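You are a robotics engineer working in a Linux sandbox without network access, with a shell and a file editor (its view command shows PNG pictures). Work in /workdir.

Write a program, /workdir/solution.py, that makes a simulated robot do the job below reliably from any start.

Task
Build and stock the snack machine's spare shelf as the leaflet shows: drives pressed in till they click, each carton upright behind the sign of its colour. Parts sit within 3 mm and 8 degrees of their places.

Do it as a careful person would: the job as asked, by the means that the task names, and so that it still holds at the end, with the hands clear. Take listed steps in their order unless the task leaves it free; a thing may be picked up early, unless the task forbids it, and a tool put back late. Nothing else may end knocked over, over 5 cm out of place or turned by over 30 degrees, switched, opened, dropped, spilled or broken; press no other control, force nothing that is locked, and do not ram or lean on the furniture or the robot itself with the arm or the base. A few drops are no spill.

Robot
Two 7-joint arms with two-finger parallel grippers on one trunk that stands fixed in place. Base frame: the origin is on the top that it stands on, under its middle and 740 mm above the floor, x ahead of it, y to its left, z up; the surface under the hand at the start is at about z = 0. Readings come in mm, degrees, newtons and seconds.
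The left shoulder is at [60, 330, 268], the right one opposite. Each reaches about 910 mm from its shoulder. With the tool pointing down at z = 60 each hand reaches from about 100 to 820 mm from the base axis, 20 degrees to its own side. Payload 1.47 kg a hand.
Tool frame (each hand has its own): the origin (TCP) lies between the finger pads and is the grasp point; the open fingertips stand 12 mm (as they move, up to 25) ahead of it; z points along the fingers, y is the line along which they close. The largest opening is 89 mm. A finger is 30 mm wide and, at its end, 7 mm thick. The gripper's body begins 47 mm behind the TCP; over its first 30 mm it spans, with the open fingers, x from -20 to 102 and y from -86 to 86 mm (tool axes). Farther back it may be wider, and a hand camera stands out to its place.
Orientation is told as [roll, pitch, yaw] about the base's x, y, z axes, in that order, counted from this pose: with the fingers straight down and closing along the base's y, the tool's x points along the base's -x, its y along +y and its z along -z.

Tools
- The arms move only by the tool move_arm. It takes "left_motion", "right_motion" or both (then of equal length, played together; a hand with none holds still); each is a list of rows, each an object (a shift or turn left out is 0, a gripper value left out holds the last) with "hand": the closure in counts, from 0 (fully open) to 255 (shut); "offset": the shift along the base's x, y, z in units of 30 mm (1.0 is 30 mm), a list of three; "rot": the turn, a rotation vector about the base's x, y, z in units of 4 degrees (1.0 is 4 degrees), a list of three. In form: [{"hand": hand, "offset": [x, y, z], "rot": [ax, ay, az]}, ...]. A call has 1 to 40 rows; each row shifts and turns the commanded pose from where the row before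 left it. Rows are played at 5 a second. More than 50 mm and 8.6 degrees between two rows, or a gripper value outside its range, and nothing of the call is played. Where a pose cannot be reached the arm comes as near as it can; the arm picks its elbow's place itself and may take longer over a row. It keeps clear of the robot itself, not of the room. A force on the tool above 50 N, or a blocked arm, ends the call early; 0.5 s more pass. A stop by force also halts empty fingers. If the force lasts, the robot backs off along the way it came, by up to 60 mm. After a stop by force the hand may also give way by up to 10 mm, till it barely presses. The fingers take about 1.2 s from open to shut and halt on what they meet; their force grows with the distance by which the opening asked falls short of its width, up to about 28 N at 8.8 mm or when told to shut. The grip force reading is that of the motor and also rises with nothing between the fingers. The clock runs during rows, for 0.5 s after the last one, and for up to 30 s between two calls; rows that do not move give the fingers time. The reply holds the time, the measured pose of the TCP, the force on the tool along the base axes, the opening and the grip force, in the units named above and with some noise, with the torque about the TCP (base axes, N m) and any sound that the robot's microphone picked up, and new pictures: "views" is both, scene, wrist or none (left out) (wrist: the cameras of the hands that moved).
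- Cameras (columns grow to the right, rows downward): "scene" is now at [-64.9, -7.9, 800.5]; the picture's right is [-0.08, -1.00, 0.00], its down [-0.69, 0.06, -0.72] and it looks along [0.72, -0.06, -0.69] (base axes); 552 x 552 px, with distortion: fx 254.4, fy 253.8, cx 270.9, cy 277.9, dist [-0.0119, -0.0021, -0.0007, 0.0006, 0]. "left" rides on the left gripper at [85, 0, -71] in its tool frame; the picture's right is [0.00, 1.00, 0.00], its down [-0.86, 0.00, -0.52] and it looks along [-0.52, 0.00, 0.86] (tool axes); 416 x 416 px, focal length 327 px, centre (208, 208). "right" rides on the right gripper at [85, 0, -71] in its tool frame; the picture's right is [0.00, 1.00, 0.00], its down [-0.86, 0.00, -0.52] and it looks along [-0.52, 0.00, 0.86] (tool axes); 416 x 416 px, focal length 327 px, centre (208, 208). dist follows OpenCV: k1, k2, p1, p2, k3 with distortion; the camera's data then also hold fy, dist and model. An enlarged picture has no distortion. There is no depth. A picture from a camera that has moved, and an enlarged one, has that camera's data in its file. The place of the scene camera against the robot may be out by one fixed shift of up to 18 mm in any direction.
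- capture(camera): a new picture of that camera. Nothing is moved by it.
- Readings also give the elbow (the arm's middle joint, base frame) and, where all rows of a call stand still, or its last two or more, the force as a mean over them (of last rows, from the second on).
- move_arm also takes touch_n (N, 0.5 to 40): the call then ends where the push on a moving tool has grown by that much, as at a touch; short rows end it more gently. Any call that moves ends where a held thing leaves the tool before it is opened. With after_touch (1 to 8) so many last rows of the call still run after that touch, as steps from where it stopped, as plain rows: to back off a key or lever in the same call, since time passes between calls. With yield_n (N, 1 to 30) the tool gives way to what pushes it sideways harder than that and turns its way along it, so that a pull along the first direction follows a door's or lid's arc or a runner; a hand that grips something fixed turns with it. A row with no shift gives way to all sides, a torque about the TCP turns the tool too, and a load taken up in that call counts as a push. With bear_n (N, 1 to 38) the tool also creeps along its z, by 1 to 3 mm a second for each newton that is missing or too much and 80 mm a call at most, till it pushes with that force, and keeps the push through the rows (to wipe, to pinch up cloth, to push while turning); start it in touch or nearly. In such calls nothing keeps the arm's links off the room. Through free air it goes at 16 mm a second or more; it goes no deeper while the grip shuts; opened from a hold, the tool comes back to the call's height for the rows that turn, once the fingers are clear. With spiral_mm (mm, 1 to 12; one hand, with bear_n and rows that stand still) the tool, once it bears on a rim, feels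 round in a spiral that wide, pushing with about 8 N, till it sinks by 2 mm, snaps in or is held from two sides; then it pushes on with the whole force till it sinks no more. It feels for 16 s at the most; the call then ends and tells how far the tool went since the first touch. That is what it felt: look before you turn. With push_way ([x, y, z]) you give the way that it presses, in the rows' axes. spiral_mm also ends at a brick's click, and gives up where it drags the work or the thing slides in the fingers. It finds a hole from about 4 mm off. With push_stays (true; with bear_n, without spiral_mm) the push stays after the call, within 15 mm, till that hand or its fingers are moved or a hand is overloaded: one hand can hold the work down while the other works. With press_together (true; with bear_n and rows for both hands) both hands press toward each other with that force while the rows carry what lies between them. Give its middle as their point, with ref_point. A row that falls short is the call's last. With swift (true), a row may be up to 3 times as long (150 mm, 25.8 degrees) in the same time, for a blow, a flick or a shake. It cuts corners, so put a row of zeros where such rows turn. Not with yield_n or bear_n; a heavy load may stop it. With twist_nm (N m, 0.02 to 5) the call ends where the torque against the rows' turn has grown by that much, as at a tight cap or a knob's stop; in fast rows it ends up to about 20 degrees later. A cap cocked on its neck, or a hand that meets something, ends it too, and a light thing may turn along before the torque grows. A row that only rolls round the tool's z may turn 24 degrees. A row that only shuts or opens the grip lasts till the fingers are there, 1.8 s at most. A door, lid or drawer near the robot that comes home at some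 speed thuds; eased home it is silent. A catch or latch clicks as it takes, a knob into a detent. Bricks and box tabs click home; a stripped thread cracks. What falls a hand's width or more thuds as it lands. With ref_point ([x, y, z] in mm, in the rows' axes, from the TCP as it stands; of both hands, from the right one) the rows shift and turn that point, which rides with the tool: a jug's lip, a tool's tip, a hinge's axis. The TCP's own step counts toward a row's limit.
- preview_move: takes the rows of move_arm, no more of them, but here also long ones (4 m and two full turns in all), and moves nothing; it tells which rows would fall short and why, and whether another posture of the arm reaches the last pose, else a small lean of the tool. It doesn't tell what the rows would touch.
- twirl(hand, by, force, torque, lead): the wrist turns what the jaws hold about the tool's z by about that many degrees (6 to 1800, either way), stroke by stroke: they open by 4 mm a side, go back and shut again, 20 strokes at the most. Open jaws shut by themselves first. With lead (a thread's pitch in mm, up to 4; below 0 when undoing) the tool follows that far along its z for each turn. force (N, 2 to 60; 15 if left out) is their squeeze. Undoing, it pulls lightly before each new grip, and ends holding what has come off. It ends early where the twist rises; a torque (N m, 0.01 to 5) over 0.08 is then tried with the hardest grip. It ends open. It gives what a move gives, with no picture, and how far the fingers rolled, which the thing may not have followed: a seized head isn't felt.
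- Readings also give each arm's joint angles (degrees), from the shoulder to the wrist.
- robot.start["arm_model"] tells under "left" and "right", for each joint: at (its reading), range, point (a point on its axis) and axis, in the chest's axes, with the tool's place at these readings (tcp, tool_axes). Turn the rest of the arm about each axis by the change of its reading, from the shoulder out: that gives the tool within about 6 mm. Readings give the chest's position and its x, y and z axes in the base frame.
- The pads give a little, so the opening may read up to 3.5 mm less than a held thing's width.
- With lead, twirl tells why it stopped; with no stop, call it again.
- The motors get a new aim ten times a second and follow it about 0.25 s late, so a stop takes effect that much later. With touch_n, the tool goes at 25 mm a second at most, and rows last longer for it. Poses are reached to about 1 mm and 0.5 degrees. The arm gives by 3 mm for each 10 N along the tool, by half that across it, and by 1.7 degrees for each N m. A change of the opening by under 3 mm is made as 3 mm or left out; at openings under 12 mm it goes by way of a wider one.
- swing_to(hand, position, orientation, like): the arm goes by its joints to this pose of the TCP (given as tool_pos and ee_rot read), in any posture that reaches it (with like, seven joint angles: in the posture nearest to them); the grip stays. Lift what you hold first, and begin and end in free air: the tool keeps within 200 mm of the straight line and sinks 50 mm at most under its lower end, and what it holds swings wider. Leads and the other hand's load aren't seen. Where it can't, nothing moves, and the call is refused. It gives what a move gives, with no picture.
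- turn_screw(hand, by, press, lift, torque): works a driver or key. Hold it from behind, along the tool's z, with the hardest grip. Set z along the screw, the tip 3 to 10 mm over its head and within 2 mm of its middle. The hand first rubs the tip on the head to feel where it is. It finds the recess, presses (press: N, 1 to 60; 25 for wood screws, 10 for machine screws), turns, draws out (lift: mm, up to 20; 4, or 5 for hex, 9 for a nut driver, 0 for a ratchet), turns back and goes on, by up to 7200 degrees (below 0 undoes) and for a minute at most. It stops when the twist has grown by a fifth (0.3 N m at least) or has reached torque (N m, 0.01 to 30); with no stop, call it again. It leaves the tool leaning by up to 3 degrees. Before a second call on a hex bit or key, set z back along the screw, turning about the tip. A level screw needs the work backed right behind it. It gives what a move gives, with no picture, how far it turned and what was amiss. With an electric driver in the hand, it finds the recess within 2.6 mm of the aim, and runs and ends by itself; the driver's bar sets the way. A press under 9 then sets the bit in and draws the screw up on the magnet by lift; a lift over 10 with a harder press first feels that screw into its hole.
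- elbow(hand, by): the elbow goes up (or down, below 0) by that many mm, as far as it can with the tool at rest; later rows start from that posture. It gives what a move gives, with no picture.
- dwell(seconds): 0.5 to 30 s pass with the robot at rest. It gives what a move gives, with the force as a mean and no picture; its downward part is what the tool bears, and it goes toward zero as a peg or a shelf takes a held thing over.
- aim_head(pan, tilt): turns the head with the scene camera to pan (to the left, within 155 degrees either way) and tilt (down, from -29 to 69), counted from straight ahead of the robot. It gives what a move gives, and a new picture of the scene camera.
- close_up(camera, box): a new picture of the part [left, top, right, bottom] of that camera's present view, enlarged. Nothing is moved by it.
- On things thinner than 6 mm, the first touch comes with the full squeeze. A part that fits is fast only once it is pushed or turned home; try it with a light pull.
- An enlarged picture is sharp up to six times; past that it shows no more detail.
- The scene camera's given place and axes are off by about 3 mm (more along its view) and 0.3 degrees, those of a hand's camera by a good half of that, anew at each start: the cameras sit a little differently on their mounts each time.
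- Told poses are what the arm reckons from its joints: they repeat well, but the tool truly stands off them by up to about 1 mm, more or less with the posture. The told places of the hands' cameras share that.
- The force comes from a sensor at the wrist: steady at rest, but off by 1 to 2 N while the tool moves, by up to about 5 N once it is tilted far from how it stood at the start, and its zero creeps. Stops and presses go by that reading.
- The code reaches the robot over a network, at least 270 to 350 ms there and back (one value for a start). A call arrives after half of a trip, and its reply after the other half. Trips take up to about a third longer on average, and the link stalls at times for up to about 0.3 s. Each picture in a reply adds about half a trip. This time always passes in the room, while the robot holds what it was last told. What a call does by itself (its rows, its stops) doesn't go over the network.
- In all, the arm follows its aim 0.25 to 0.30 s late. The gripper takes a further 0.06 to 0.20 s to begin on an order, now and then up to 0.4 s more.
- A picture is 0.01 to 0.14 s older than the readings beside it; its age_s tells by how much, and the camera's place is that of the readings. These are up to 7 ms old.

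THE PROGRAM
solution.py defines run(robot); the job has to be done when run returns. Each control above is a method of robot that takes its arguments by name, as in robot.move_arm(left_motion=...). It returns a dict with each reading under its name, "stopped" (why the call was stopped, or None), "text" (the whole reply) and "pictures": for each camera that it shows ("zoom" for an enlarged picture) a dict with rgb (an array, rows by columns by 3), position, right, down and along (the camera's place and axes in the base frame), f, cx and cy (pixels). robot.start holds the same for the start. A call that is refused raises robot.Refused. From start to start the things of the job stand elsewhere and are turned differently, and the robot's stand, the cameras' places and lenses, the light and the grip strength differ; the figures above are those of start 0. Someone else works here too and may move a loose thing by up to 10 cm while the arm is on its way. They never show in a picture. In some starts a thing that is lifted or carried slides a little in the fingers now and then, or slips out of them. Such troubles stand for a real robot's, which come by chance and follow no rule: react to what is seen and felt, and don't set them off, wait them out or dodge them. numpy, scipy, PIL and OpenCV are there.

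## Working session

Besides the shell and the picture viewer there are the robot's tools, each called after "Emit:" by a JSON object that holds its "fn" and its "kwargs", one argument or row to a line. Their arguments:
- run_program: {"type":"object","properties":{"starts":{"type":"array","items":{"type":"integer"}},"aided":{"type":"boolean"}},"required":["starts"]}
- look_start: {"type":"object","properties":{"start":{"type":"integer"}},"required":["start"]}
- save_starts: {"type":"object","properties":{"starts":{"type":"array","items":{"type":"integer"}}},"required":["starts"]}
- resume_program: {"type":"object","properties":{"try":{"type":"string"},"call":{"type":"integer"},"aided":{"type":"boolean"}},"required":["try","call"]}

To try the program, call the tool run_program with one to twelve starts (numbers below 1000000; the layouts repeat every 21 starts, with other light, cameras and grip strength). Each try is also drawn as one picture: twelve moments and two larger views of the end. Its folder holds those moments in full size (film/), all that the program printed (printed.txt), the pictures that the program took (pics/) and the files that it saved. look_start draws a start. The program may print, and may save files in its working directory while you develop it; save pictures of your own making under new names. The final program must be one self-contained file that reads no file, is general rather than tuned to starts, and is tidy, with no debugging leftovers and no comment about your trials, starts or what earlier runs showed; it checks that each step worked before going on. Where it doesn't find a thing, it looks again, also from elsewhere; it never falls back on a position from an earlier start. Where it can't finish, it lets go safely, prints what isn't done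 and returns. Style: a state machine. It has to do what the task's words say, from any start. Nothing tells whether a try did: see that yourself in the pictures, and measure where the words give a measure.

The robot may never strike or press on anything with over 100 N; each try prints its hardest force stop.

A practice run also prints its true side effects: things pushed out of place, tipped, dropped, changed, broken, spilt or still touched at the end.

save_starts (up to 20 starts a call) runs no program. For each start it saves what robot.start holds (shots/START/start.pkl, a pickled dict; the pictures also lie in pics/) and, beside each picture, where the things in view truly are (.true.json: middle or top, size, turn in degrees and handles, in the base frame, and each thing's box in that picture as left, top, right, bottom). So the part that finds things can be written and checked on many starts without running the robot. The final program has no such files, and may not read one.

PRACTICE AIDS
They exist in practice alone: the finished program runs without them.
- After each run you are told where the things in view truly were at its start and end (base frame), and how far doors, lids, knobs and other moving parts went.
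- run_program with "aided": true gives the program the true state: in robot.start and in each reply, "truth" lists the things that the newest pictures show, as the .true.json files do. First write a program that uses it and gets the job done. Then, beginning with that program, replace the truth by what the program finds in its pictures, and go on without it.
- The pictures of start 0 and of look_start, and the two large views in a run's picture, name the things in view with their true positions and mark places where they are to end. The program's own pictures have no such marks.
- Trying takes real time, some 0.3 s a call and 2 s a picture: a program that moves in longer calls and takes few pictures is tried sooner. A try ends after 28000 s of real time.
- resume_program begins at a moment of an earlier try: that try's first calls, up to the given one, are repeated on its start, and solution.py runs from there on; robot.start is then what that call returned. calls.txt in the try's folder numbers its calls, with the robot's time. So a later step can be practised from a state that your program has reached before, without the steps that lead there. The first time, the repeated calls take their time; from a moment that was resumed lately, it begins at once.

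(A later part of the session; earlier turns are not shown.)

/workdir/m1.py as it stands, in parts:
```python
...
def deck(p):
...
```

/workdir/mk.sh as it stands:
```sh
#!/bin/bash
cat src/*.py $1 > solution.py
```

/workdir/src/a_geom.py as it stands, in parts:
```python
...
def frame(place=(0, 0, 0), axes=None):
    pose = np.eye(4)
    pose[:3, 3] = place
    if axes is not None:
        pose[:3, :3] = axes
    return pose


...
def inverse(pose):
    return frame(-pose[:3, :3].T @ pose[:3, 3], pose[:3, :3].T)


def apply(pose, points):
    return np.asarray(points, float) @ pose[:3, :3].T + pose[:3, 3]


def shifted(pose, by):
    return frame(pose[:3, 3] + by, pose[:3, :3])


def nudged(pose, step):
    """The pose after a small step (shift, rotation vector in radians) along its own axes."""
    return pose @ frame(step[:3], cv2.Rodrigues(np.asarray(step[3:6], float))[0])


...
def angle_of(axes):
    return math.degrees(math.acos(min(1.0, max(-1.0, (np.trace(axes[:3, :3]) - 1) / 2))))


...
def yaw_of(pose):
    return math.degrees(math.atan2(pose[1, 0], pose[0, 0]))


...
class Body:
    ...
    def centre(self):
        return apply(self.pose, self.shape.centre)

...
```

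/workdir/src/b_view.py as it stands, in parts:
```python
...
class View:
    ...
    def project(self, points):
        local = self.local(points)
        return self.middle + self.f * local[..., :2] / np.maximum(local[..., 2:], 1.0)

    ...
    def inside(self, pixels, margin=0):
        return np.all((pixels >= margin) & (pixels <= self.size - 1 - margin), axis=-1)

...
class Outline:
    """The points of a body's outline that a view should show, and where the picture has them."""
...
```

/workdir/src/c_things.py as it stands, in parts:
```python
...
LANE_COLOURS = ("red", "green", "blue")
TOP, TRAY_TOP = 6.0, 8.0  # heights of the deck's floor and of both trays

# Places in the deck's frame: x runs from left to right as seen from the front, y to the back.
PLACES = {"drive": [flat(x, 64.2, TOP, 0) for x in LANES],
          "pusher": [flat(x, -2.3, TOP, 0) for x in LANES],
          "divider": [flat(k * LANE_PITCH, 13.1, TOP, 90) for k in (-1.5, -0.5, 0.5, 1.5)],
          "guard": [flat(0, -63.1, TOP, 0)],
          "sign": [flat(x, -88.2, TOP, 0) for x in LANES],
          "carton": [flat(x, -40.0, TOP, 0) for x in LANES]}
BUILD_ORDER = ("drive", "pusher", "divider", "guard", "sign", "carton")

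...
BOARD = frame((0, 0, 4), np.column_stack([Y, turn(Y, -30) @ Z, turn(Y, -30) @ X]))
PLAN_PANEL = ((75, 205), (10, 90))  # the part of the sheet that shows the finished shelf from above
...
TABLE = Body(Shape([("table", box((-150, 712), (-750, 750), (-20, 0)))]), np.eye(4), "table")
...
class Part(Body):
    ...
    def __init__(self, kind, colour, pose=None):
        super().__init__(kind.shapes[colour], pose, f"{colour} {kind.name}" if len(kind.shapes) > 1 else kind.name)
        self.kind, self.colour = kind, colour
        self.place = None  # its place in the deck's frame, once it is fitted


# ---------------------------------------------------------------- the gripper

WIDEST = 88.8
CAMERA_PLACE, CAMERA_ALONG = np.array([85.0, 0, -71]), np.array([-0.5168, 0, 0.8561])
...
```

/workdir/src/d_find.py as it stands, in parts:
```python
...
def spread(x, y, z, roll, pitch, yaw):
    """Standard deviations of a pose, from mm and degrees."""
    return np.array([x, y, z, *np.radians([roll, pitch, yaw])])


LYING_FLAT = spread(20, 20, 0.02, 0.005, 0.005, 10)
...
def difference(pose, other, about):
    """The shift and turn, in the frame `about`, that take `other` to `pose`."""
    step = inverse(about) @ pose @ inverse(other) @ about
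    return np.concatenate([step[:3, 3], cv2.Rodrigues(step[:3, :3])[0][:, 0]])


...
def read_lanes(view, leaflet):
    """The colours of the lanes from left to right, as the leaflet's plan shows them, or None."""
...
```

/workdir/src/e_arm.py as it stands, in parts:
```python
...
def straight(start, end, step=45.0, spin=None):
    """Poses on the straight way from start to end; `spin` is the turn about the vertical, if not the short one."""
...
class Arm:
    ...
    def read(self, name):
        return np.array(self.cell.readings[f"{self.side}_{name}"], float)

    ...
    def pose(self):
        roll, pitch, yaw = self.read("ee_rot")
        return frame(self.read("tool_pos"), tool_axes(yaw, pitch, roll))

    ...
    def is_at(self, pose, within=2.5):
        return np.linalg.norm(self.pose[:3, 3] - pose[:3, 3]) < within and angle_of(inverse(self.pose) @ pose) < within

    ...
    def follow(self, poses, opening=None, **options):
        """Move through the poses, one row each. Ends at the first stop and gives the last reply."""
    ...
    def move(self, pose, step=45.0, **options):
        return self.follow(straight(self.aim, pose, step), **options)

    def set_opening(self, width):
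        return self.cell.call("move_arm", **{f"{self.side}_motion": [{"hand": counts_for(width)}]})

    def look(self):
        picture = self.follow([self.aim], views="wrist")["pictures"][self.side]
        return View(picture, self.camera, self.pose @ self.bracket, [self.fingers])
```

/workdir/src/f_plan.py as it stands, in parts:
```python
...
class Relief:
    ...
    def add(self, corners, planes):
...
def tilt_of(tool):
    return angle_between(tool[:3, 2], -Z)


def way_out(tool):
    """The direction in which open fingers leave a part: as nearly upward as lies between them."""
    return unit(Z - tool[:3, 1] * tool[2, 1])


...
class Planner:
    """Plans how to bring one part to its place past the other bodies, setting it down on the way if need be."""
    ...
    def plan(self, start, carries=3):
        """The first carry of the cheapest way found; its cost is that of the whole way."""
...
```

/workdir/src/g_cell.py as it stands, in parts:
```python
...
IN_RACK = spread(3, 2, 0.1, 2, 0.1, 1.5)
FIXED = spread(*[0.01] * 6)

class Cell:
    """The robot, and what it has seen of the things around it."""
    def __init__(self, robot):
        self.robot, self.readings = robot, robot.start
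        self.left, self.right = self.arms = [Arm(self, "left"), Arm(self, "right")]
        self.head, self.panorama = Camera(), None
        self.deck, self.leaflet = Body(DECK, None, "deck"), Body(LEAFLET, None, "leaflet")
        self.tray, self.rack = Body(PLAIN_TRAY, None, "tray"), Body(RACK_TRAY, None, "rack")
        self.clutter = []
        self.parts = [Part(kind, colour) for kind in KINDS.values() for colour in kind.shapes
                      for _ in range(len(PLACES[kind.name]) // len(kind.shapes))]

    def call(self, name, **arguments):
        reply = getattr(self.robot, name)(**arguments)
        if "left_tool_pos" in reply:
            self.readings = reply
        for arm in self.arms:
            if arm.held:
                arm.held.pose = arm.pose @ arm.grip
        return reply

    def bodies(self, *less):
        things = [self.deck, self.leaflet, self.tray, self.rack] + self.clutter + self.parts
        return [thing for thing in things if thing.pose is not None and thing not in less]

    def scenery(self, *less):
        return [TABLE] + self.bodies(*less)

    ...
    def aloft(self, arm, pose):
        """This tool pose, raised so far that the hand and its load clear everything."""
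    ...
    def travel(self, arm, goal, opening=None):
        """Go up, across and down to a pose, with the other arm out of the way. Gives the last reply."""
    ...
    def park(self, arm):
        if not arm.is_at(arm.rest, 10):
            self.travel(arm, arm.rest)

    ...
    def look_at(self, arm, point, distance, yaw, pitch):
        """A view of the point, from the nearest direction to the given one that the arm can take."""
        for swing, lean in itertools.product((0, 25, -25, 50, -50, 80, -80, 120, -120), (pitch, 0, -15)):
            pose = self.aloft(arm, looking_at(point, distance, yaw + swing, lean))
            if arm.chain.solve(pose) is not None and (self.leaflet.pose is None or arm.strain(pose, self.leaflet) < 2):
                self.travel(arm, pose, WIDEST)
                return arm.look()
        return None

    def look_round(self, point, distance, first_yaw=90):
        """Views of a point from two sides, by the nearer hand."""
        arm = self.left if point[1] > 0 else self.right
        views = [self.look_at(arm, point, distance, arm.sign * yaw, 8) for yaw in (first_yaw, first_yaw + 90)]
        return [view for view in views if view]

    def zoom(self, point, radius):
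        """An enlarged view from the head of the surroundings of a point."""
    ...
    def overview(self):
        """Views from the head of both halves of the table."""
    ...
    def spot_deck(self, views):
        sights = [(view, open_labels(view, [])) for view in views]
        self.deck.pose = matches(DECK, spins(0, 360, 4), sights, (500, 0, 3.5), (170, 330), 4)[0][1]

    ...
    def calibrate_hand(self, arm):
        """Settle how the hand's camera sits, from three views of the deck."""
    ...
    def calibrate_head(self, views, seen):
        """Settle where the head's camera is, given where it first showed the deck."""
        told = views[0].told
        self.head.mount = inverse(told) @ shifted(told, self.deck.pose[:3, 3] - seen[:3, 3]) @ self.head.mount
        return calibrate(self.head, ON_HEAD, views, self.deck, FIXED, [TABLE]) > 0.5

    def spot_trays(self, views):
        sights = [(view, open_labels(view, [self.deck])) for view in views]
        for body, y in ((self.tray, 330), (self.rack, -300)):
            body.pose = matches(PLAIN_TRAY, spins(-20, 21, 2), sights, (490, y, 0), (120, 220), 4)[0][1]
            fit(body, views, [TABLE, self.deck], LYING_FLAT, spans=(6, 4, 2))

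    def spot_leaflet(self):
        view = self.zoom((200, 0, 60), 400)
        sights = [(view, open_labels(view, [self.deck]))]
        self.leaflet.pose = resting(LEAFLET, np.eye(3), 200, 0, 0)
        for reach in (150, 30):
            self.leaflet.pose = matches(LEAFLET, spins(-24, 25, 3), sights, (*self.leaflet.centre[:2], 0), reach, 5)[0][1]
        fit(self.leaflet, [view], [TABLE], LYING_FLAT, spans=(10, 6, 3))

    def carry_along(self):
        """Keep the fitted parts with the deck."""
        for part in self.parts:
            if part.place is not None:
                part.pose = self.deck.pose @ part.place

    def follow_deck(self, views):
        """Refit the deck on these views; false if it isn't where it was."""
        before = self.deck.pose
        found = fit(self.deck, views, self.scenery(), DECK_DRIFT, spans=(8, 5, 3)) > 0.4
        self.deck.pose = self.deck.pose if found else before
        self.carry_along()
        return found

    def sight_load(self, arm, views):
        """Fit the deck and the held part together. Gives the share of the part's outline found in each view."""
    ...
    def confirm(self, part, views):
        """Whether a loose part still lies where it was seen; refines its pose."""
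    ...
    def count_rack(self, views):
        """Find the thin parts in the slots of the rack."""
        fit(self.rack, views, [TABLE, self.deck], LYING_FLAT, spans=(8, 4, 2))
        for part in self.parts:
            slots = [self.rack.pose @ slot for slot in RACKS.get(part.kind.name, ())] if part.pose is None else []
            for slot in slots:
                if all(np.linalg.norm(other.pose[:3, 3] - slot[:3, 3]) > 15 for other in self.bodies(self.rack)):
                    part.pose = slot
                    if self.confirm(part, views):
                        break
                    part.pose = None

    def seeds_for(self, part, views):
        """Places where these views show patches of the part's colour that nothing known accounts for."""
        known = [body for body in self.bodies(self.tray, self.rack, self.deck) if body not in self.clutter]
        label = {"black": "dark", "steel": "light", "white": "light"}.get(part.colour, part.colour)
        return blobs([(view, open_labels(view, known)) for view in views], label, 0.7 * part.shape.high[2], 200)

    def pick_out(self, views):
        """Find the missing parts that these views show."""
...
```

View /workdir/v/a.png

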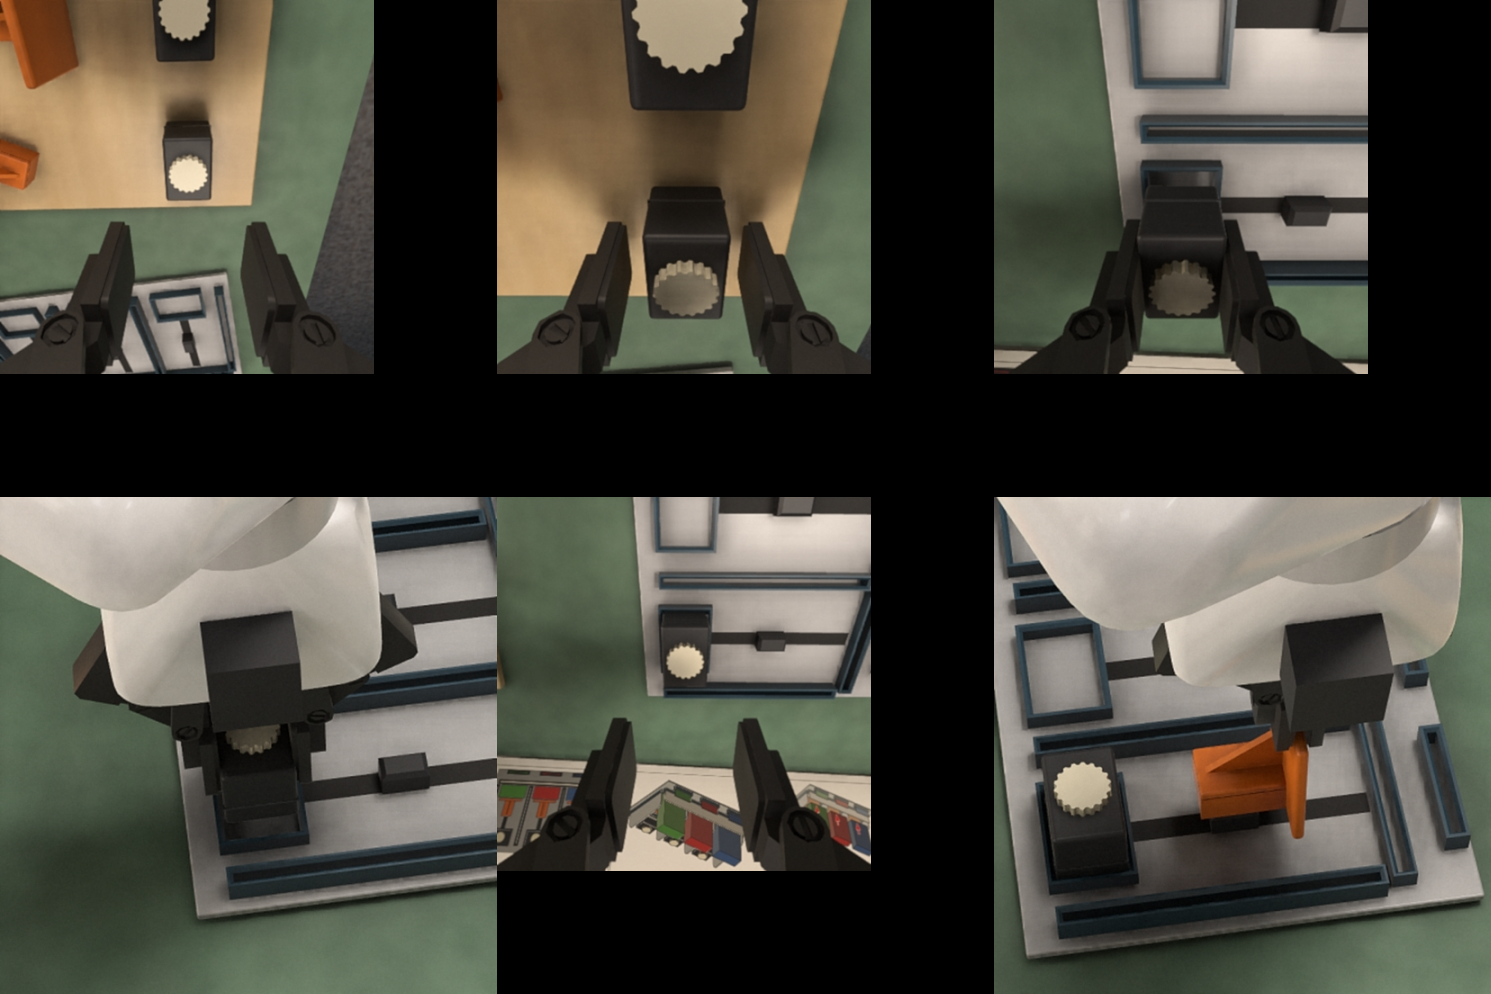

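```bash
cd /workdir && python - <<'EOF'
s=open('src/c_things.py').read()
s=s.replace("TOP, TRAY_TOP = 6.0, 8.0  # heights of the deck's floor and of both trays","TOP, SEAT, TRAY_TOP = 6.0, 6.6, 8.0  # heights of the deck's floor, of what stands on it and of both trays")
a=s.index('PLACES = {'); b=s.index('BUILD_ORDER')
s=s[:a]+s[a:b].replace('TOP','SEAT')+s[b:]
open('src/c_things.py','w').write(s)

s=open('src/g_cell.py').read()
s=s.replace('''        self.clutter = []
''','''        self.clutter, self.sounds = [], ""
''')
s=s.replace('''            self.readings = reply
''','''            self.readings = reply
        self.sounds += str(reply.get("heard") or "")
''')
s=s.replace('''    def follow_deck(self, views):''','''    def find_deck(self):
        """Look for the deck anew, from the head and then from close by."""
        self.spot_deck(self.overview())
        self.carry_along()
        arm = next((arm for arm in self.arms if arm.held), None) or (self.left if self.deck.centre[1] > 0 else self.right)
        view = self.look_at(arm, self.deck.centre, 300, arm.sign * 90, 15)
        return view is not None and self.follow_deck([view])

    def follow_deck(self, views):''')
s=s.replace("self.travel(arm, pose, WIDEST)","self.travel(arm, pose, None if arm.held else WIDEST)")
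s+='''
    def refresh(self, views):
        """Bring the loose parts up to date with these views."""
        for part in self.parts:
            if part.place is None and part.pose is not None:
                showing = [view for view in views if view.inside(view.project(part.vertices), 8).all()
                           and len(Outline(view, part, self.scenery()).points) > 20]
                if showing and not self.confirm(part, showing):
                    part.lose()
        self.count_rack(views)
        self.pick_out(views)

    def search(self, part):
        """Look for a missing part: where it was, then wherever the head sees its colour, then all over."""
        def places():
            if part.last_seen is not None:
                yield part.last_seen, 300, 90
            for seed in self.seeds_for(part, self.overview())[:4]:
                yield seed, 300, 45
            for y in (400, 130, -130, -400):
                yield (500, y, 20), 400, 20

        for point, distance, yaw in places():
            self.refresh(self.look_round(point, distance, yaw))
            if part.pose is not None:
                return True
        return False

    def sits_right(self, part, views):
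        """Whether a fitted part shows in its place."""
        part.pose = seat = self.deck.pose @ part.place
        share = fit(part, views, self.scenery(part), IN_PLACE, spans=(6, 4, 2.5), slack=1.0)
        off = np.linalg.norm(part.centre - apply(seat, part.shape.centre)), angle_of(inverse(seat) @ part.pose)
        part.pose = seat
        return share > 0.35 and off[0] < 3 and off[1] < 7
'''
s=s.replace('''FIXED = spread''','''IN_PLACE = spread(2, 2, 2, 3, 3, 3)
FIXED = spread''')
s=s.replace('''        fit(self.rack, views, [TABLE, self.deck], LYING_FLAT, spans=(8, 4, 2))
        for part in self.parts:
            slots''','''        for part in self.parts:
            slots''')
open('src/g_cell.py','w').write(s)

s=open('src/c_things.py').read()
s=s.replace('''        self.place = None  # its place in the deck's frame, once it is fitted
''','''        self.place = None  # its place in the deck's frame, once it is fitted
        self.last_seen = None

    def lose(self):
        self.last_seen, self.pose, self.place = self.centre * (1, 1, 0) + 25 * Z, None, None
''')
open('src/c_things.py','w').write(s)
EOF
cat > src/h_job.py <<'EOF'


# ---------------------------------------------------------------- the job

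State = enum.Enum("State", "SURVEY READ_LEAFLET COUNT_PARTS CHOOSE SEARCH APPROACH GRASP CARRY ALIGN INSERT PRESS "
                           "RELEASE CHECK PUT_BACK LOST REVIEW FINISH DONE")


class Job:
    """The state machine: each state is a method that does one step, checks it and names the next state."""

    TRIES = 8  # takings of one part before it is given up
    DITHER = ((0, 0), (0, 0), (1.5, 0), (-1.5, 0), (0, 1.5), (0, -1.5))  # aims of one part's tries to go in

    def __init__(self, robot):
        self.cell = Cell(robot)
        self.lanes = None
        self.part, self.carry, self.origin, self.place = None, None, None, None
        self.tries, self.misses = collections.Counter(), 0
        self.shunned, self.given_up = collections.defaultdict(set), set()
        self.unclicked = set()

    def run(self):
        state = State.SURVEY
        while state is not State.DONE:
            state = getattr(self, state.name.lower())()

    @property
    def arm(self):
        return self.carry.arm

    def again(self, what, limit):
        """Count one more try of something; false once it has had its share."""
        self.tries[what] += 1
        return self.tries[what] <= limit

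    def goal(self):
        return self.cell.deck.pose @ self.place if self.carry.final else self.carry.target

    def still_held(self):
        return self.arm.width > self.carry.hold.width - 3.5 and self.arm.width > 1.2

    # ---- getting to know the table

    def survey(self):
        cell = self.cell
        views = cell.overview()
        cell.spot_deck(views)
        cell.spot_leaflet()
        seen = cell.deck.pose
        if cell.calibrate_hand(cell.right) and cell.calibrate_hand(cell.left) and cell.calibrate_head(views, seen):
            cell.spot_trays(views)
            return State.READ_LEAFLET
        return State.SURVEY if self.again("survey", 3) else State.FINISH

    def read_leaflet(self):
        cell, tries = self.cell, self.tries["leaflet"]
        panel = apply(cell.leaflet.pose @ BOARD, (np.mean(PLAN_PANEL[0]) - 70, np.mean(PLAN_PANEL[1]) + 50, 0))
        view = cell.look_at(cell.left, panel, 380 - 40 * tries, 180 - 20 * tries, -15)
        if view and fit(cell.leaflet, [view], [TABLE], LYING_FLAT, spans=(8, 5, 3)) > 0.2:
            self.lanes = read_lanes(view, cell.leaflet)
        if self.lanes:
            print("lanes from left to right:", ", ".join(self.lanes))
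            return State.COUNT_PARTS
        cell.overview()
        cell.spot_leaflet()
        return State.READ_LEAFLET if self.again("leaflet", 3) else State.FINISH

    def count_parts(self):
        cell = self.cell
        for tray, distance, yaw in ((cell.rack, 330, 45), (cell.tray, 400, 90)):
            views = cell.look_round(tray.centre + 15 * Z, distance, yaw)
            fit(tray, views, [TABLE, cell.deck], LYING_FLAT, spans=(8, 4, 2))
            cell.refresh(views)
        return State.CHOOSE

    def search(self):
        if not self.cell.search(self.part) and not self.again((self.part, "search"), 1):
            self.given_up.add(self.part)
        return State.CHOOSE

    # ---- choosing what to do next

    def places_for(self, part):
        places = PLACES[part.kind.name]
        if part.colour in self.lanes:
            places = [places[self.lanes.index(part.colour)]]
        taken = [other.place[:3, 3] for other in self.cell.parts if other.place is not None]
        return [place @ flip for place in places for flip in part.kind.flips
                if all(np.linalg.norm(place[:3, 3] - spot) > 5 for spot in taken)]

    def planner(self, part):
        cell = self.cell
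        spots = sorted(itertools.product(range(350, 661, 30), range(-520, 581, 30)),
                       key=lambda spot: math.dist(spot, part.centre[:2]) + math.dist(spot, cell.deck.centre[:2]))
        goals = [cell.deck.pose @ place for place in self.places_for(part)]
        return Planner(part, cell.arms, cell.bodies(part), cell.leaflet, goals, spots, self.shunned[part])

    def choose(self):
        todo = [part for part in self.cell.parts if part.place is None and part not in self.given_up]
        if not todo:
            return State.REVIEW
        step = min(todo, key=lambda part: BUILD_ORDER.index(part.kind.name)).kind
        todo = [part for part in todo if part.kind is step]
        self.part = next((part for part in todo if part.pose is None), None)
        if self.part:
            return State.SEARCH
        planners = [self.planner(part) for part in todo]
        for carries, limit in ((1, Planner.GOOD_ENOUGH), (3, math.inf)):
            plans = [(planner.part, planner.plan(planner.part.pose, carries)) for planner in planners]
            plans = [(part, carry) for part, carry in plans if carry and carry.cost < limit]
            if plans:
                self.part, self.carry = min(plans, key=lambda plan: plan[1].cost)
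                self.place = inverse(self.cell.deck.pose) @ self.carry.target
                return State.APPROACH
        self.part = todo[0]
        self.part.lose()
        self.shunned[self.part].clear()
        if not self.again((self.part, "plan"), 2):
            self.given_up.add(self.part)
        return State.CHOOSE

    # ---- taking a part

    def approach(self):
        """Hover over the part and see that it still lies as planned."""
        cell, arm, part = self.cell, self.arm, self.part
        if not self.again((part, "approach"), 3 * self.TRIES) or self.tries[part] >= self.TRIES:
            self.given_up.add(part)
            return State.CHOOSE
        planned = part.pose
        tool = planned @ self.carry.hold.tool
        cell.travel(arm, cell.aloft(arm, shifted(tool, 35 * way_out(tool))), self.carry.take_opening)
        if not cell.confirm(part, [arm.look(), cell.zoom(part.centre, 100)]):
            part.lose()
            return State.CHOOSE
        moved = np.linalg.norm(part.vertices - apply(planned, part.shape.vertices), axis=1).max()
        return State.CHOOSE if moved > 5 else State.GRASP

    def withdraw(self):
        """Lift the open fingers off a part."""
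        arm = self.arm
        clear = shifted(arm.aim, 35 * way_out(arm.aim))
        arm.follow(straight(arm.aim, clear, 12) + straight(clear, self.cell.aloft(arm, clear), 30))

    def grasp(self):
        cell, arm, part, hold = self.cell, self.arm, self.part, self.carry.hold
        self.tries[part] += 1
        tool = part.pose @ hold.tool
        near = shifted(tool, 35 * way_out(tool))
        arm.move(shifted(near, Z * max(0, arm.aim[2, 3] - near[2, 3])))
        if arm.follow(straight(arm.aim, near, 5) + straight(near, tool, 5), touch_n=4)["stopped"] or not arm.is_at(tool, 3):
            self.shunned[part].add(hold)
        else:
            arm.set_opening(0)
            if self.still_held() and arm.width < hold.width + 3:
                off = difference(inverse(arm.pose) @ part.pose, inverse(hold.tool), np.eye(4))
                arm.held, arm.grip = part, nudged(np.eye(4), off * (1, 0, 1, 0, 1, 0)) @ inverse(hold.tool)
                self.origin, self.misses = part.pose, 0
                return State.CARRY
            arm.set_opening(self.carry.take_opening)
        self.withdraw()
        part.lose()
        return State.CHOOSE

    def carry_over(self):
        """Lift the part out and bring it over its goal."""
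        cell, arm = self.cell, self.arm
        arm.move(shifted(arm.aim, 15 * Z), 5)
        if self.still_held():
            cell.travel(arm, cell.aloft(arm, self.goal() @ inverse(arm.grip)))
        return State.ALIGN if self.still_held() else State.LOST

    # ---- putting it down

    def align(self):
        """Measure the part against its goal, first from high up and then from just over the rim."""
        cell, arm, part = self.cell, self.arm, self.part
        rise = part.kind.rim + 8 if self.carry.final else 25
        for _ in range(4):
            view = arm.look()
            if not self.still_held():
                return State.LOST
            if self.carry.final and not cell.follow_deck([view]):
                return State.CARRY if self.again("deck", 6) and cell.find_deck() else State.PUT_BACK
            cell.sight_load(arm, [view, cell.zoom(part.centre, max(100, part.shape.radius + 30))])
            hover = shifted(self.goal() @ inverse(arm.grip), Z * rise)
            if arm.is_at(hover, 4):
                return State.INSERT
            arm.move(shifted(hover, Z * max(0, arm.aim[2, 3] - hover[2, 3])))
            if arm.move(hover, 5, touch_n=4)["stopped"] and self.still_held():
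                arm.move(shifted(arm.aim, 15 * Z))
        return State.PUT_BACK

    def insert(self):
        arm, part, final = self.arm, self.part, self.carry.final
        aside = self.cell.deck.pose[:3, :2] @ self.DITHER[self.misses]
        seat = shifted(self.goal() @ inverse(arm.grip), aside)
        arm.aim, self.cell.sounds = arm.pose, ""
        arm.move(shifted(seat, Z * (arm.aim[2, 3] - seat[2, 3])))
        arm.move(shifted(seat, -Z * 6), 2.5, touch_n=8 if final else 3)
        if not self.still_held():
            return State.LOST
        if arm.pose[2, 3] - seat[2, 3] < (4 if final else 10):
            return State.PRESS if final and part.kind.name == "drive" else State.RELEASE
        arm.move(shifted(seat, Z * (max(arm.pose[2, 3] - seat[2, 3], part.kind.rim) + 8)), 5)
        self.misses += 1
        return State.ALIGN if self.misses < len(self.DITHER) else State.PUT_BACK

    def press(self):
        """Push a drive home, harder each time, till it clicks."""
        self.unclicked.add(self.part)
        for force in (22, 30, 38):
            self.arm.follow([self.arm.aim] * 8, bear_n=force, push_way=[0, 0, -1])
            if "click" in self.cell.sounds:
                self.unclicked.discard(self.part)
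                break
        return State.RELEASE

    def release(self):
        arm, part = self.arm, self.part
        arm.aim = arm.pose
        arm.move(shifted(arm.aim, Z * 0.35 * np.clip(arm.read("force")[2] - 2, 0, 10)))
        arm.set_opening(self.carry.leave_opening)
        arm.held, part.pose = None, self.goal()
        part.place = self.place if self.carry.final else None
        self.withdraw()
        return State.CHECK

    def check(self):
        cell, part = self.cell, self.part
        views = [self.arm.look(), cell.zoom(part.centre, max(100, part.shape.radius + 30))]
        if not self.carry.final:
            if not cell.confirm(part, views):
                part.lose()
            return State.CHOOSE
        cell.follow_deck(views[:1])
        if cell.sits_right(part, views) or cell.sits_right(part, cell.look_round(part.centre, 230, 45)):
            print(part.name, "is in its place")
        else:
            part.lose()
        return State.CHOOSE

    def put_back(self):
        """Return a part that won't go in to where it was taken from."""
        if self.carry.target is self.origin:
            return State.RELEASE
        self.shunned[self.part].add(self.carry.hold)
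        self.carry.target, self.carry.final, self.carry.leave_opening = self.origin, False, self.carry.take_opening
        self.misses = 0
        return State.CARRY

    def lost(self):
        arm, part = self.arm, self.part
        print(part.name, "slipped out of the fingers")
        arm.held = None
        self.withdraw()
        part.lose()
        return State.CHOOSE

    # ---- the end

    def review(self):
        """Look the whole shelf over; what isn't in its place any more is done again."""
        cell = self.cell
        views = cell.look_round(cell.deck.centre + 30 * Z, 330, 45)
        cell.follow_deck(views)
        wrong = [part for part in cell.parts if part.place is not None and not cell.sits_right(part, views)
                 and not cell.sits_right(part, cell.look_round(part.centre, 230, 90))]
        for part in wrong:
            part.lose()
        return State.CHOOSE if wrong and self.again("review", 2) else State.FINISH

    def finish(self):
        for arm in self.cell.arms:
            self.cell.park(arm)
        faults = [f"{part.name} is not in its place" for part in self.cell.parts if part.place is None]
        faults += ["a drive did not click" for _ in self.unclicked]
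        print("not done: " + "; ".join(faults) if faults else "the shelf is built and stocked")
        return State.DONE


def run(robot):
    Job(robot).run()
EOF
sed -i 's/GRASP CARRY ALIGN/GRASP CARRY_OVER ALIGN/; s/State.CARRY\b/State.CARRY_OVER/g' src/h_job.py
sed -i '1i import collections\nimport enum' src/a_geom.py
cat > dev.py <<'EOF'


# ---- development logging
import pickle, time, traceback
np.set_printoptions(suppress=True, precision=1, linewidth=200)
_J = []; _n = [0]
def _say(*a): print('[%.0f #%d]' % (_J[0].cell.readings['time'], _n[0]), *a)
def _r(v): return np.round(np.asarray(v, float), 2).tolist()
_call = Cell.call
def _c(self, name, **k):
    r = _call(self, name, **k); _n[0] += 1
    if r.get('stopped') and 'touch' not in str(r['stopped']) or r.get('heard'): _say('  !', name, r.get('stopped'), '|', r.get('heard'))
    return r
Cell.call = _c
def _wrap(cls, name, show):
    f = getattr(cls, name)
    def g(self, *a, **k):
        pre = show(self, a, None, None); r = f(self, *a, **k); _say('  ', name, show(self, a, r, pre)); return r
    setattr(cls, name, g)
_fit = fit; _last = []
def fit(*a, **k):
    r = _fit(*a, **k); _last[:] = [round(r, 2), a[0].pose]; return r
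_wrap(Cell, 'sight_load', lambda s, a, r, pre: (a[0].grip, s.deck.pose) if pre is None else
      f"{_r(r)} grip {difference(a[0].grip, inverse(_J[0].carry.hold.tool), np.eye(4)) * (1, 1, 1, 57, 57, 57)} deck {s.deck.pose[:2, 3]} {yaw_of(s.deck.pose):.2f}")
_wrap(Cell, 'follow_deck', lambda s, a, r, pre: 0 if pre is None else f"{r} {_last[0]} {s.deck.pose[:2, 3]} {yaw_of(s.deck.pose):.2f}")
_wrap(Cell, 'confirm', lambda s, a, r, pre: a[0].pose if pre is None else
      f"{a[0].name} {r} {_last[0]} {a[0].centre} moved {difference(_last[1], pre, frame(a[0].centre)) * (1, 1, 1, 57, 57, 57)}")
_wrap(Cell, 'sits_right', lambda s, a, r, pre: 0 if pre is None else
      f"{a[0].name} {r} {_last[0]} off {difference(_last[1], a[0].pose, a[0].pose @ frame(a[0].shape.centre)) * (1, 1, 1, 57, 57, 57)}")
_wrap(Cell, 'refresh', lambda s, a, r, pre: [p.pose is None for p in s.parts] if pre is None else
      'found ' + '; '.join(f"{p.name} {p.centre} up {p.pose[2, :3].round(2).tolist()}" for p, m in zip(s.parts, pre) if m and p.pose is not None)
      + ' | missing ' + ','.join(p.name for p in s.parts if p.pose is None))
def _run(self):
    _J.append(self); state = State.SURVEY
    while state is not State.DONE:
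        t = time.process_time(); nxt = getattr(self, state.name.lower())(); c = self.carry; extra = ''
        if nxt is State.APPROACH:
            extra = f"{self.part.name} {self.part.centre} {c.arm.side} to {'place' if c.final else 'stage'} {c.target[:3, 3]} cost {c.cost:.1f} w{c.hold.width} open {c.take_opening}/{c.leave_opening} tilt {tilt_of(self.part.pose @ c.hold.tool):.0f}/{tilt_of(c.target @ c.hold.tool):.0f} tcp {c.hold.tool[:3, 3]}"
        if state in (State.INSERT, State.PRESS) and c.arm.held:
            extra = f"off seat {c.arm.pose[:3, 3] - (self.goal() @ inverse(c.arm.grip))[:3, 3]} F {c.arm.read('force')}"
        if state in (State.GRASP, State.CARRY_OVER): extra = f"width {c.arm.width} F {c.arm.read('force')}"
        _say(state.name, '>', nxt.name, extra, 'cpu %.0f' % (time.process_time() - t))
        state = nxt
Job.run = _run
EOF
./mk.sh dev.py; python -c "import solution"
```

```text
(no output)
```

Emit:
{"fn": "run_program", "kwargs": {
  "starts": [1,3,4]
}}

```text
start 1: the program ran to its end; ended at 986 s after 470 calls; force stops 0; side effects: none; picture: runs/011_start1/film.png
truly, at the start (base frame, mm): snack shelf deck middle [502.0, 7.0, 10.0], turned 9.0 degrees; lane divider middle [420.0, -365.0, 32.0], turned 90.0 degrees; lane divider middle [420.0, -305.0, 32.0], turned 90.0 degrees; lane divider middle [420.0, -245.0, 32.0], turned 90.0 degrees; lane divider middle [420.0, -185.0, 32.0], turned 90.0 degrees; front guard middle [540.0, -275.0, 25.0], turned 90.0 degrees; blue lane sign middle [600.0, -190.0, 22.0], turned 90.0 degrees; red lane sign middle [600.0, -360.0, 22.0], turned 90.0 degrees; green lane sign middle [600.0, -275.0, 22.0], turned 90.0 degrees; orange snack pusher middle [460.0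, 248.0, 39.0], turned -115.0 degrees; blue snack carton middle [395.0, 420.0, 56.0], turned 90.0 degrees; orange snack pusher middle [504.0, 335.0, 39.0], turned 90.0 degrees; red snack carton middle [395.0, 250.0, 56.0], turned 90.0 degrees; orange snack pusher middle [506.0, 421.0, 39.0], turned -53.0 degrees; green snack carton middle [395.0, 335.0, 56.0], turned 90.0 degrees; lane drive middle [590.0, 250.0, 28.0], turned 90.0 degrees
truly, at the end (base frame, mm): snack shelf deck middle [503.0, 7.0, 10.0], turned 9.0 degrees; lane divider middle [626.0, 39.0, 31.0], turned -171.0 degrees; lane divider middle [543.0, 26.0, 31.0], turned 9.0 degrees; lane divider middle [459.0, 14.0, 31.0], turned 9.0 degrees; lane divider middle [375.0, 0.0, 31.0], turned 8.0 degrees; front guard middle [511.0, -56.0, 24.0], turned 9.0 degrees; blue lane sign middle [600.0, -189.0, 22.0], turned 90.0 degrees; red lane sign middle [516.0, -81.0, 21.0], turned -171.0 degrees; green lane sign middle [599.0, -68.0, 21.0], turned -171.0 degrees; orange snack pusher middle [587.0, 16.0, 38.0], turned 9.0 degrees; blue snack carton middle [423.0, -46.0, 55.0], turned 9.0 degrees; orange snack pusher middle [419.0, -8.0, 38.0], turned 9.0 degrees; red snack carton middle [507.0, -33.0, 55.0], turned 9.0 degrees; orange snack pusher middle [503.0, 4.0, 38.0], turned 9.0 degrees; green snack carton middle [590.0, -20.0, 55.0], turned -171.0 degrees; lane drive middle [493.0, 70.0, 27.0], turned 8.0 degrees
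GRASP > CARRY_OVER width 29.0 F [ 0.1 -0.5  0.4] cpu 0
[950 #452] CARRY_OVER > ALIGN width 29.0 F [ 0.5 -0.7  0. ] cpu 0
[952 #453]    follow_deck True 0.78 [501.2   6.6] 8.57
[952 #454]    sight_load [0.88, 0.99] grip [-2.4  0.   2.   0.2  0.5  0.3] deck [501.1   6.7] 8.53
[958 #457]    follow_deck True 0.93 [501.6   7. ] 8.60
[958 #458]    sight_load [0.87, 0.99] grip [-2.9  0.   2.   0.3  0.9  0.3] deck [501.6   7. ] 8.58
[958 #458] ALIGN > INSERT  cpu 1
[967 #460]   ! move_arm stopped in row 31 (left hand): the force on the tool changed by as much as was asked; the commanded pose now lies on the row's line, as far along as the tool got | None
[967 #460] INSERT > RELEASE off seat [-0.1 -0.4 -1.7] F [ 0.3 -0.6  1.2] cpu 0
[972 #463] RELEASE > CHECK  cpu 0
[973 #465]    follow_deck True 0.94 [501.7   7.1] 8.66
[973 #465]    sits_right green carton True 0.93 off [ 1.4  0.2 -1.4  0.1  0.9  0.5]
green carton is in its place
[973 #465] CHECK > CHOOSE  cpu 0
[973 #465] CHOOSE > REVIEW  cpu 0
[981 #469]    follow_deck True 0.93 [502.    6.5] 8.62
[981 #469]    sits_right drive True 0.88 off [ 0.4 -0.8 -0.3 -5.5  0.5  1.7]
[981 #469]    sits_right drive True 0.91 off [ 0.  -0.3 -1.4 -4.9  1.2  0.9]
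[981 #469]    sits_right drive True 0.93 off [ 0.   0.7 -0.7  5.4  1.5 -1.2]
[981 #469]    sits_right pusher True 0.85 off [ 0.2 -0.2 -0.5 -0.9  0.5  0.4]
[981 #469]    sits_right pusher True 0.71 off [ 0.3 -0.1 -0.1 -0.4  3.3  2.2]
[981 #469]    sits_right pusher True 0.74 off [ 0.   0.3 -0.6 -0.2 -1.6 -0.1]
[981 #469]    sits_right divider True 0.87 off [ 0.3  1.4  0.3  0.9 -2.6  2.2]
[981 #469]    sits_right divider True 0.82 off [-0.1  0.3 -0.9  1.4 -2.9  1.6]
[981 #469]    sits_right divider True 0.85 off [ 0.8 -0.1 -0.4 -1.2  0.6  0.2]
[981 #469]    sits_right divider True 0.96 off [ 0.4  0.1 -0.4 -0.8 -0.2 -0. ]
[981 #469]    sits_right guard True 1.0 off [-0.5 -0.1 -0.4 -0.3 -0.  -0.1]
[981 #469]    sits_right red sign True 0.5 off [ 0.3  0.2 -0.   0.3 -0.2  1.8]
[981 #469]    sits_right green sign True 0.81 off [ 0.6  1.3 -0.2 -0.5  0.3  1.5]
[981 #469]    sits_right red carton True 0.77 off [-1.   0.5 -0.4 -0.1  0.2 -0.1]
[981 #469]    sits_right green carton True 0.85 off [ 2.3 -0.7 -1.4 -0.1 -0.5  0.6]
[981 #469]    sits_right blue carton True 0.84 off [-1.   0.2 -0.7 -0.1 -0.5 -0.1]
[981 #469] REVIEW > FINISH  cpu 1
not done: blue sign is not in its place; a drive did not click; a drive did not click; a drive did not click
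[986 #470] FINISH > DONE  cpu 0

start 3: the program ran to its end; ended at 1982 s after 831 calls; force stops 1, the hardest at 50 N; side effects: none; picture: runs/011_start3/film.png
truly, at the start (base frame, mm): snack shelf deck middle [487.0, -51.0, 10.0], turned -171.0 degrees; lane divider middle [420.0, -465.0, 32.0], turned 90.0 degrees; lane divider middle [420.0, -405.0, 32.0], turned 90.0 degrees; lane divider middle [420.0, -345.0, 32.0], turned 90.0 degrees; lane divider middle [420.0, -285.0, 32.0], turned 90.0 degrees; front guard middle [540.0, -375.0, 25.0], turned 90.0 degrees; blue lane sign middle [600.0, -290.0, 22.0], turned 90.0 degrees; red lane sign middle [600.0, -460.0, 22.0], turned 90.0 degrees; green lane sign middle [600.0, -375.0, 22.0], turned 90.0 degrees; orange snack pusher middle [666.0, 176.0, 34.0], turned -11.0 degrees; blue snack carton middle [395.0, 320.0, 56.0], turned 90.0 degrees; orange snack pusher middle [505.0, 235.0, 39.0], turned 90.0 degrees; red snack carton middle [395.0, 150.0, 56.0], turned 90.0 degrees; orange snack pusher middle [522.0, 335.0, 39.0], turned 93.0 degrees; green snack carton middle [397.0, 219.0, 56.0], turned -178.0 degrees; lane drive middle [590.0, 150.0, 28.0], turned 90.0 degrees
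truly, at the end (base frame, mm): snack shelf deck middle [487.0, -52.0, 10.0], turned -171.0 degrees; lane divider middle [615.0, -44.0, 31.0], turned 9.0 degrees; lane divider middle [447.0, -71.0, 31.0], turned -171.0 degrees; lane divider middle [363.0, -84.0, 31.0], turned 9.0 degrees; lane divider middle [531.0, -57.0, 31.0], turned -171.0 degrees; front guard middle [477.0, 11.0, 24.0], turned 9.0 degrees; blue lane sign middle [557.0, 49.0, 21.0], turned 10.0 degrees; red lane sign middle [473.0, 35.0, 21.0], turned 9.0 degrees; green lane sign middle [599.0, -376.0, 22.0], turned 90.0 degrees; orange snack pusher middle [570.0, -36.0, 38.0], turned -171.0 degrees; blue snack carton middle [564.0, 1.0, 55.0], turned -170.0 degrees; orange snack pusher middle [402.0, -63.0, 38.0], turned -170.0 degrees; red snack carton middle [479.0, -12.0, 55.0], turned -171.0 degrees; orange snack pusher middle [486.0, -49.0, 38.0], turned -171.0 degrees; green snack carton middle [394.0, -25.0, 55.0], turned -171.0 degrees; lane drive middle [581.0, -101.0, 27.0], turned 9.0 degrees
.4  0.  -0.  -1.3]
[1918 #803] APPROACH > GRASP  cpu 0
[1924 #806] GRASP > CARRY_OVER width 29.2 F [ 0.3  0.9 -0.1] cpu 0
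[1930 #808] CARRY_OVER > ALIGN width 29.2 F [ 0.1  0.5 -0.9] cpu 0
[1931 #809]    follow_deck True 0.88 [486.6 -52.6] -170.67
[1931 #810]    sight_load [0.69, 0.97] grip [ 1.5 -0.1  4.1 -0.1  0.5  0.3] deck [486.5 -52.1] -170.68
[1937 #813]    follow_deck True 0.82 [486.4 -52.3] -170.78
[1937 #814]    sight_load [0.77, 0.93] grip [ 0.4 -0.3  4.9 -0.3  0.7  0.3] deck [486.2 -52.1] -170.72
[1937 #814] ALIGN > INSERT  cpu 1
[1947 #816] INSERT > RELEASE off seat [ 1.  -0.6 -0.9] F [-1.1  1.3  5.5] cpu 0
[1952 #819] RELEASE > CHECK  cpu 0
[1953 #821]    follow_deck True 0.74 [486.5 -52.1] -170.88
[1953 #821]    sits_right blue carton True 0.81 off [-0.4 -0.1  0.5 -0.1 -0.3  0.5]
blue carton is in its place
[1953 #821] CHECK > CHOOSE  cpu 0
[1953 #821] CHOOSE > REVIEW  cpu 0
[1968 #826]    follow_deck True 0.73 [486.3 -50.7] -170.71
[1968 #826]    sits_right drive True 0.8 off [ 0.1 -0.4 -0.7  0.6 -0.5  0.2]
[1968 #826]    sits_right drive True 0.84 off [-0.   0.3 -0.1 -1.1  0.2 -0.3]
[1968 #826]    sits_right drive True 0.86 off [-0.5  0.4 -0.4  2.4 -0.7  0.6]
[1968 #826]    sits_right pusher True 0.72 off [ 0.7  0.3 -0.   0.2  0.6  0.3]
[1968 #826]    sits_right pusher True 0.98 off [-0.1 -0.3 -0.2 -0.1 -0.5 -1.2]
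[1968 #826]    sits_right pusher True 1.0 off [-0.  -0.  -0.1  0.2  0.2  0.3]
[1968 #826]    sits_right divider True 0.93 off [ 0.7 -0.8 -2.6  3.9 -0.3 -0.3]
[1968 #826]    sits_right divider True 0.86 off [-0.1  0.8 -0.8  1.2  3.6 -1.2]
[1968 #826]    sits_right divider False 0.77 off [-0.3  0.7  0.2 -3.6 -6.   0.5]
[1977 #830]    sits_right divider True 0.91 off [ 0.  -0.5 -0.8  0.7  0.1  0.1]
[1977 #830]    sits_right divider True 0.92 off [-0.3 -1.5 -0.9  2.8  0.2 -0. ]
[1977 #830]    sits_right guard True 1.0 off [ 0.3  0.3 -0.4  0.2 -0.4 -0. ]
[1977 #830]    sits_right red sign True 0.96 off [ 0.6  0.4 -0.1 -1.1  0.1  0.9]
[1977 #830]    sits_right blue sign True 1.0 off [ 0.1  0.8  0.5 -0.2  0.  -0.4]
[1977 #830]    sits_right red carton True 0.95 off [ 1.1 -0.2 -1.3 -0.4 -0.  -0.3]
[1977 #830]    sits_right green carton True 0.83 off [-1.2  0.3 -0.4 -0.6 -0.3 -0. ]
[1977 #830]    sits_right blue carton True 0.84 off [ 0.2  0.9 -0.8 -0.  -0.7 -0.1]
[1977 #830] REVIEW > FINISH  cpu 2
not done: green sign is not in its place; a drive did not click; a drive did not click; a drive did not click
[1982 #831] FINISH > DONE  cpu 0

start 4: the program ran to its end; ended at 1213 s after 510 calls; force stops 0; side effects: none; picture: runs/011_start4/film.png
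truly, at the start (base frame, mm): snack shelf deck middle [487.0, -59.0, 10.0], turned 20.0 degrees; lane divider middle [420.0, -465.0, 32.0], turned 90.0 degrees; lane divider middle [420.0, -405.0, 32.0], turned 90.0 degrees; lane divider middle [420.0, -345.0, 32.0], turned 90.0 degrees; lane divider middle [420.0, -285.0, 32.0], turned 90.0 degrees; front guard middle [540.0, -375.0, 25.0], turned 90.0 degrees; blue lane sign middle [600.0, -290.0, 22.0], turned 90.0 degrees; red lane sign middle [600.0, -460.0, 22.0], turned 90.0 degrees; green lane sign middle [600.0, -375.0, 22.0], turned 90.0 degrees; orange snack pusher middle [504.0, 150.0, 39.0], turned 90.0 degrees; blue snack carton middle [395.0, 320.0, 56.0], turned 90.0 degrees; orange snack pusher middle [504.0, 235.0, 39.0], turned 90.0 degrees; red snack carton middle [395.0, 150.0, 56.0], turned 90.0 degrees; orange snack pusher middle [475.0, 356.0, 39.0], turned -160.0 degrees; green snack carton middle [395.0, 235.0, 56.0], turned 90.0 degrees; lane drive middle [599.0, 167.0, 23.0], turned -9.0 degrees
truly, at the end (base frame, mm): snack shelf deck middle [487.0, -59.0, 10.0], turned 20.0 degrees; lane divider middle [442.0, -61.0, 31.0], turned -160.0 degrees; lane divider middle [522.0, -32.0, 31.0], turned 20.0 degrees; lane divider middle [602.0, -3.0, 31.0], turned -160.0 degrees; lane divider middle [363.0, -90.0, 31.0], turned 20.0 degrees; front guard middle [509.0, -118.0, 24.0], turned 20.0 degrees; blue lane sign middle [600.0, -289.0, 22.0], turned 90.0 degrees; red lane sign middle [517.0, -141.0, 21.0], turned 21.0 degrees; green lane sign middle [597.0, -112.0, 21.0], turned 20.0 degrees; orange snack pusher middle [408.0, -91.0, 38.0], turned 20.0 degrees; blue snack carton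 middle [420.0, -125.0, 55.0], turned -159.0 degrees; orange snack pusher middle [488.0, -61.0, 38.0], turned 20.0 degrees; red snack carton middle [500.0, -96.0, 55.0], turned -159.0 degrees; orange snack pusher middle [568.0, -33.0, 38.0], turned 20.0 degrees; green snack carton middle [580.0, -67.0, 55.0], turned 20.0 degrees; lane drive middle [545.0, 30.0, 27.0], turned -160.0 degrees
0.9 -0.2  1.4] cpu 0
[1169 #491] CARRY_OVER > ALIGN width 29.1 F [-0.9  0.1  0.6] cpu 0
[1170 #492]    follow_deck True 0.79 [487.5 -58.3] 20.25
[1170 #493]    sight_load [0.99, 0.99] grip [-2.8  0.1  2.7  0.1  0.4  0.4] deck [487.4 -58. ] 20.03
[1176 #496]    follow_deck True 0.76 [487.2 -58.1] 20.24
[1176 #497]    sight_load [1.0, 0.99] grip [-2.5  0.2  2.4  0.1  0.5  0.5] deck [487.3 -58.5] 19.97
[1176 #497] ALIGN > INSERT  cpu 2
[1186 #499]   ! move_arm stopped in row 31 (left hand): the force on the tool changed by as much as was asked; the commanded pose now lies on the row's line, as far along as the tool got | None
[1186 #499] INSERT > RELEASE off seat [ 0.5  0.2 -0.8] F [-0.3  0.1  1.5] cpu 0
[1191 #502] RELEASE > CHECK  cpu 0
[1192 #504]    follow_deck True 0.78 [487.4 -58.5] 20.25
[1192 #504]    sits_right blue carton True 0.84 off [-1.1  0.5 -1.3  1.3  2.1  0.1]
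blue carton is in its place
[1192 #504] CHECK > CHOOSE  cpu 0
[1192 #504] CHOOSE > REVIEW  cpu 0
[1208 #509]    follow_deck True 0.96 [487.9 -58.6] 20.06
[1208 #509]    sits_right drive True 0.88 off [-0.2 -0.1 -0.5  0.8 -0.  -0. ]
[1208 #509]    sits_right drive True 0.76 off [ 0.1  0.3 -0.2  0.4 -0.4  0.3]
[1208 #509]    sits_right drive True 0.88 off [ 0.3  0.2 -0.4 -1.   0.4  0. ]
[1208 #509]    sits_right pusher True 0.97 off [ 0.4 -0.5 -0.8 -0.9  0.6 -0.1]
[1208 #509]    sits_right pusher True 0.92 off [-0.2 -0.2 -0.3 -1.1  0.   0.2]
[1208 #509]    sits_right pusher True 0.78 off [-0.1 -0.1 -1.  -1.5 -0.1  0.2]
[1208 #509]    sits_right divider True 0.87 off [ 0.7  1.4 -0.5 -0.5  2.1  1.1]
[1208 #509]    sits_right divider True 0.69 off [-0.1  0.1 -0.6 -1.6 -2.3  0.1]
[1208 #509]    sits_right divider True 0.92 off [-0.3 -0.2 -0.7 -0.7 -4.5 -1.2]
[1208 #509]    sits_right divider True 0.97 off [ 0.5 -0.2  0.1 -0.5 -1.1 -0.6]
[1208 #509]    sits_right guard True 0.6 off [ 0.1  0.3 -0.1 -0.2 -0.6  0.2]
[1208 #509]    sits_right red sign True 0.9 off [ 0.2  0.6 -0.5  0.1  0.4  0.6]
[1208 #509]    sits_right green sign True 0.88 off [ 0.2  1.1 -0.6 -0.6 -1.4 -3.2]
[1208 #509]    sits_right red carton True 0.9 off [ 0.7 -0.3 -0.7  0.7  0.3  0.9]
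[1208 #509]    sits_right green carton True 0.96 off [-0.2  0.1 -0.3 -1.6  0.2  0.1]
[1208 #509]    sits_right blue carton True 0.96 off [ 0.8 -0.4 -0.7  0.8 -0.1  0.4]
[1208 #509] REVIEW > FINISH  cpu 1
not done: blue sign is not in its place; a drive did not click; a drive did not click; a drive did not click
[1213 #510] FINISH > DONE  cpu 0
```

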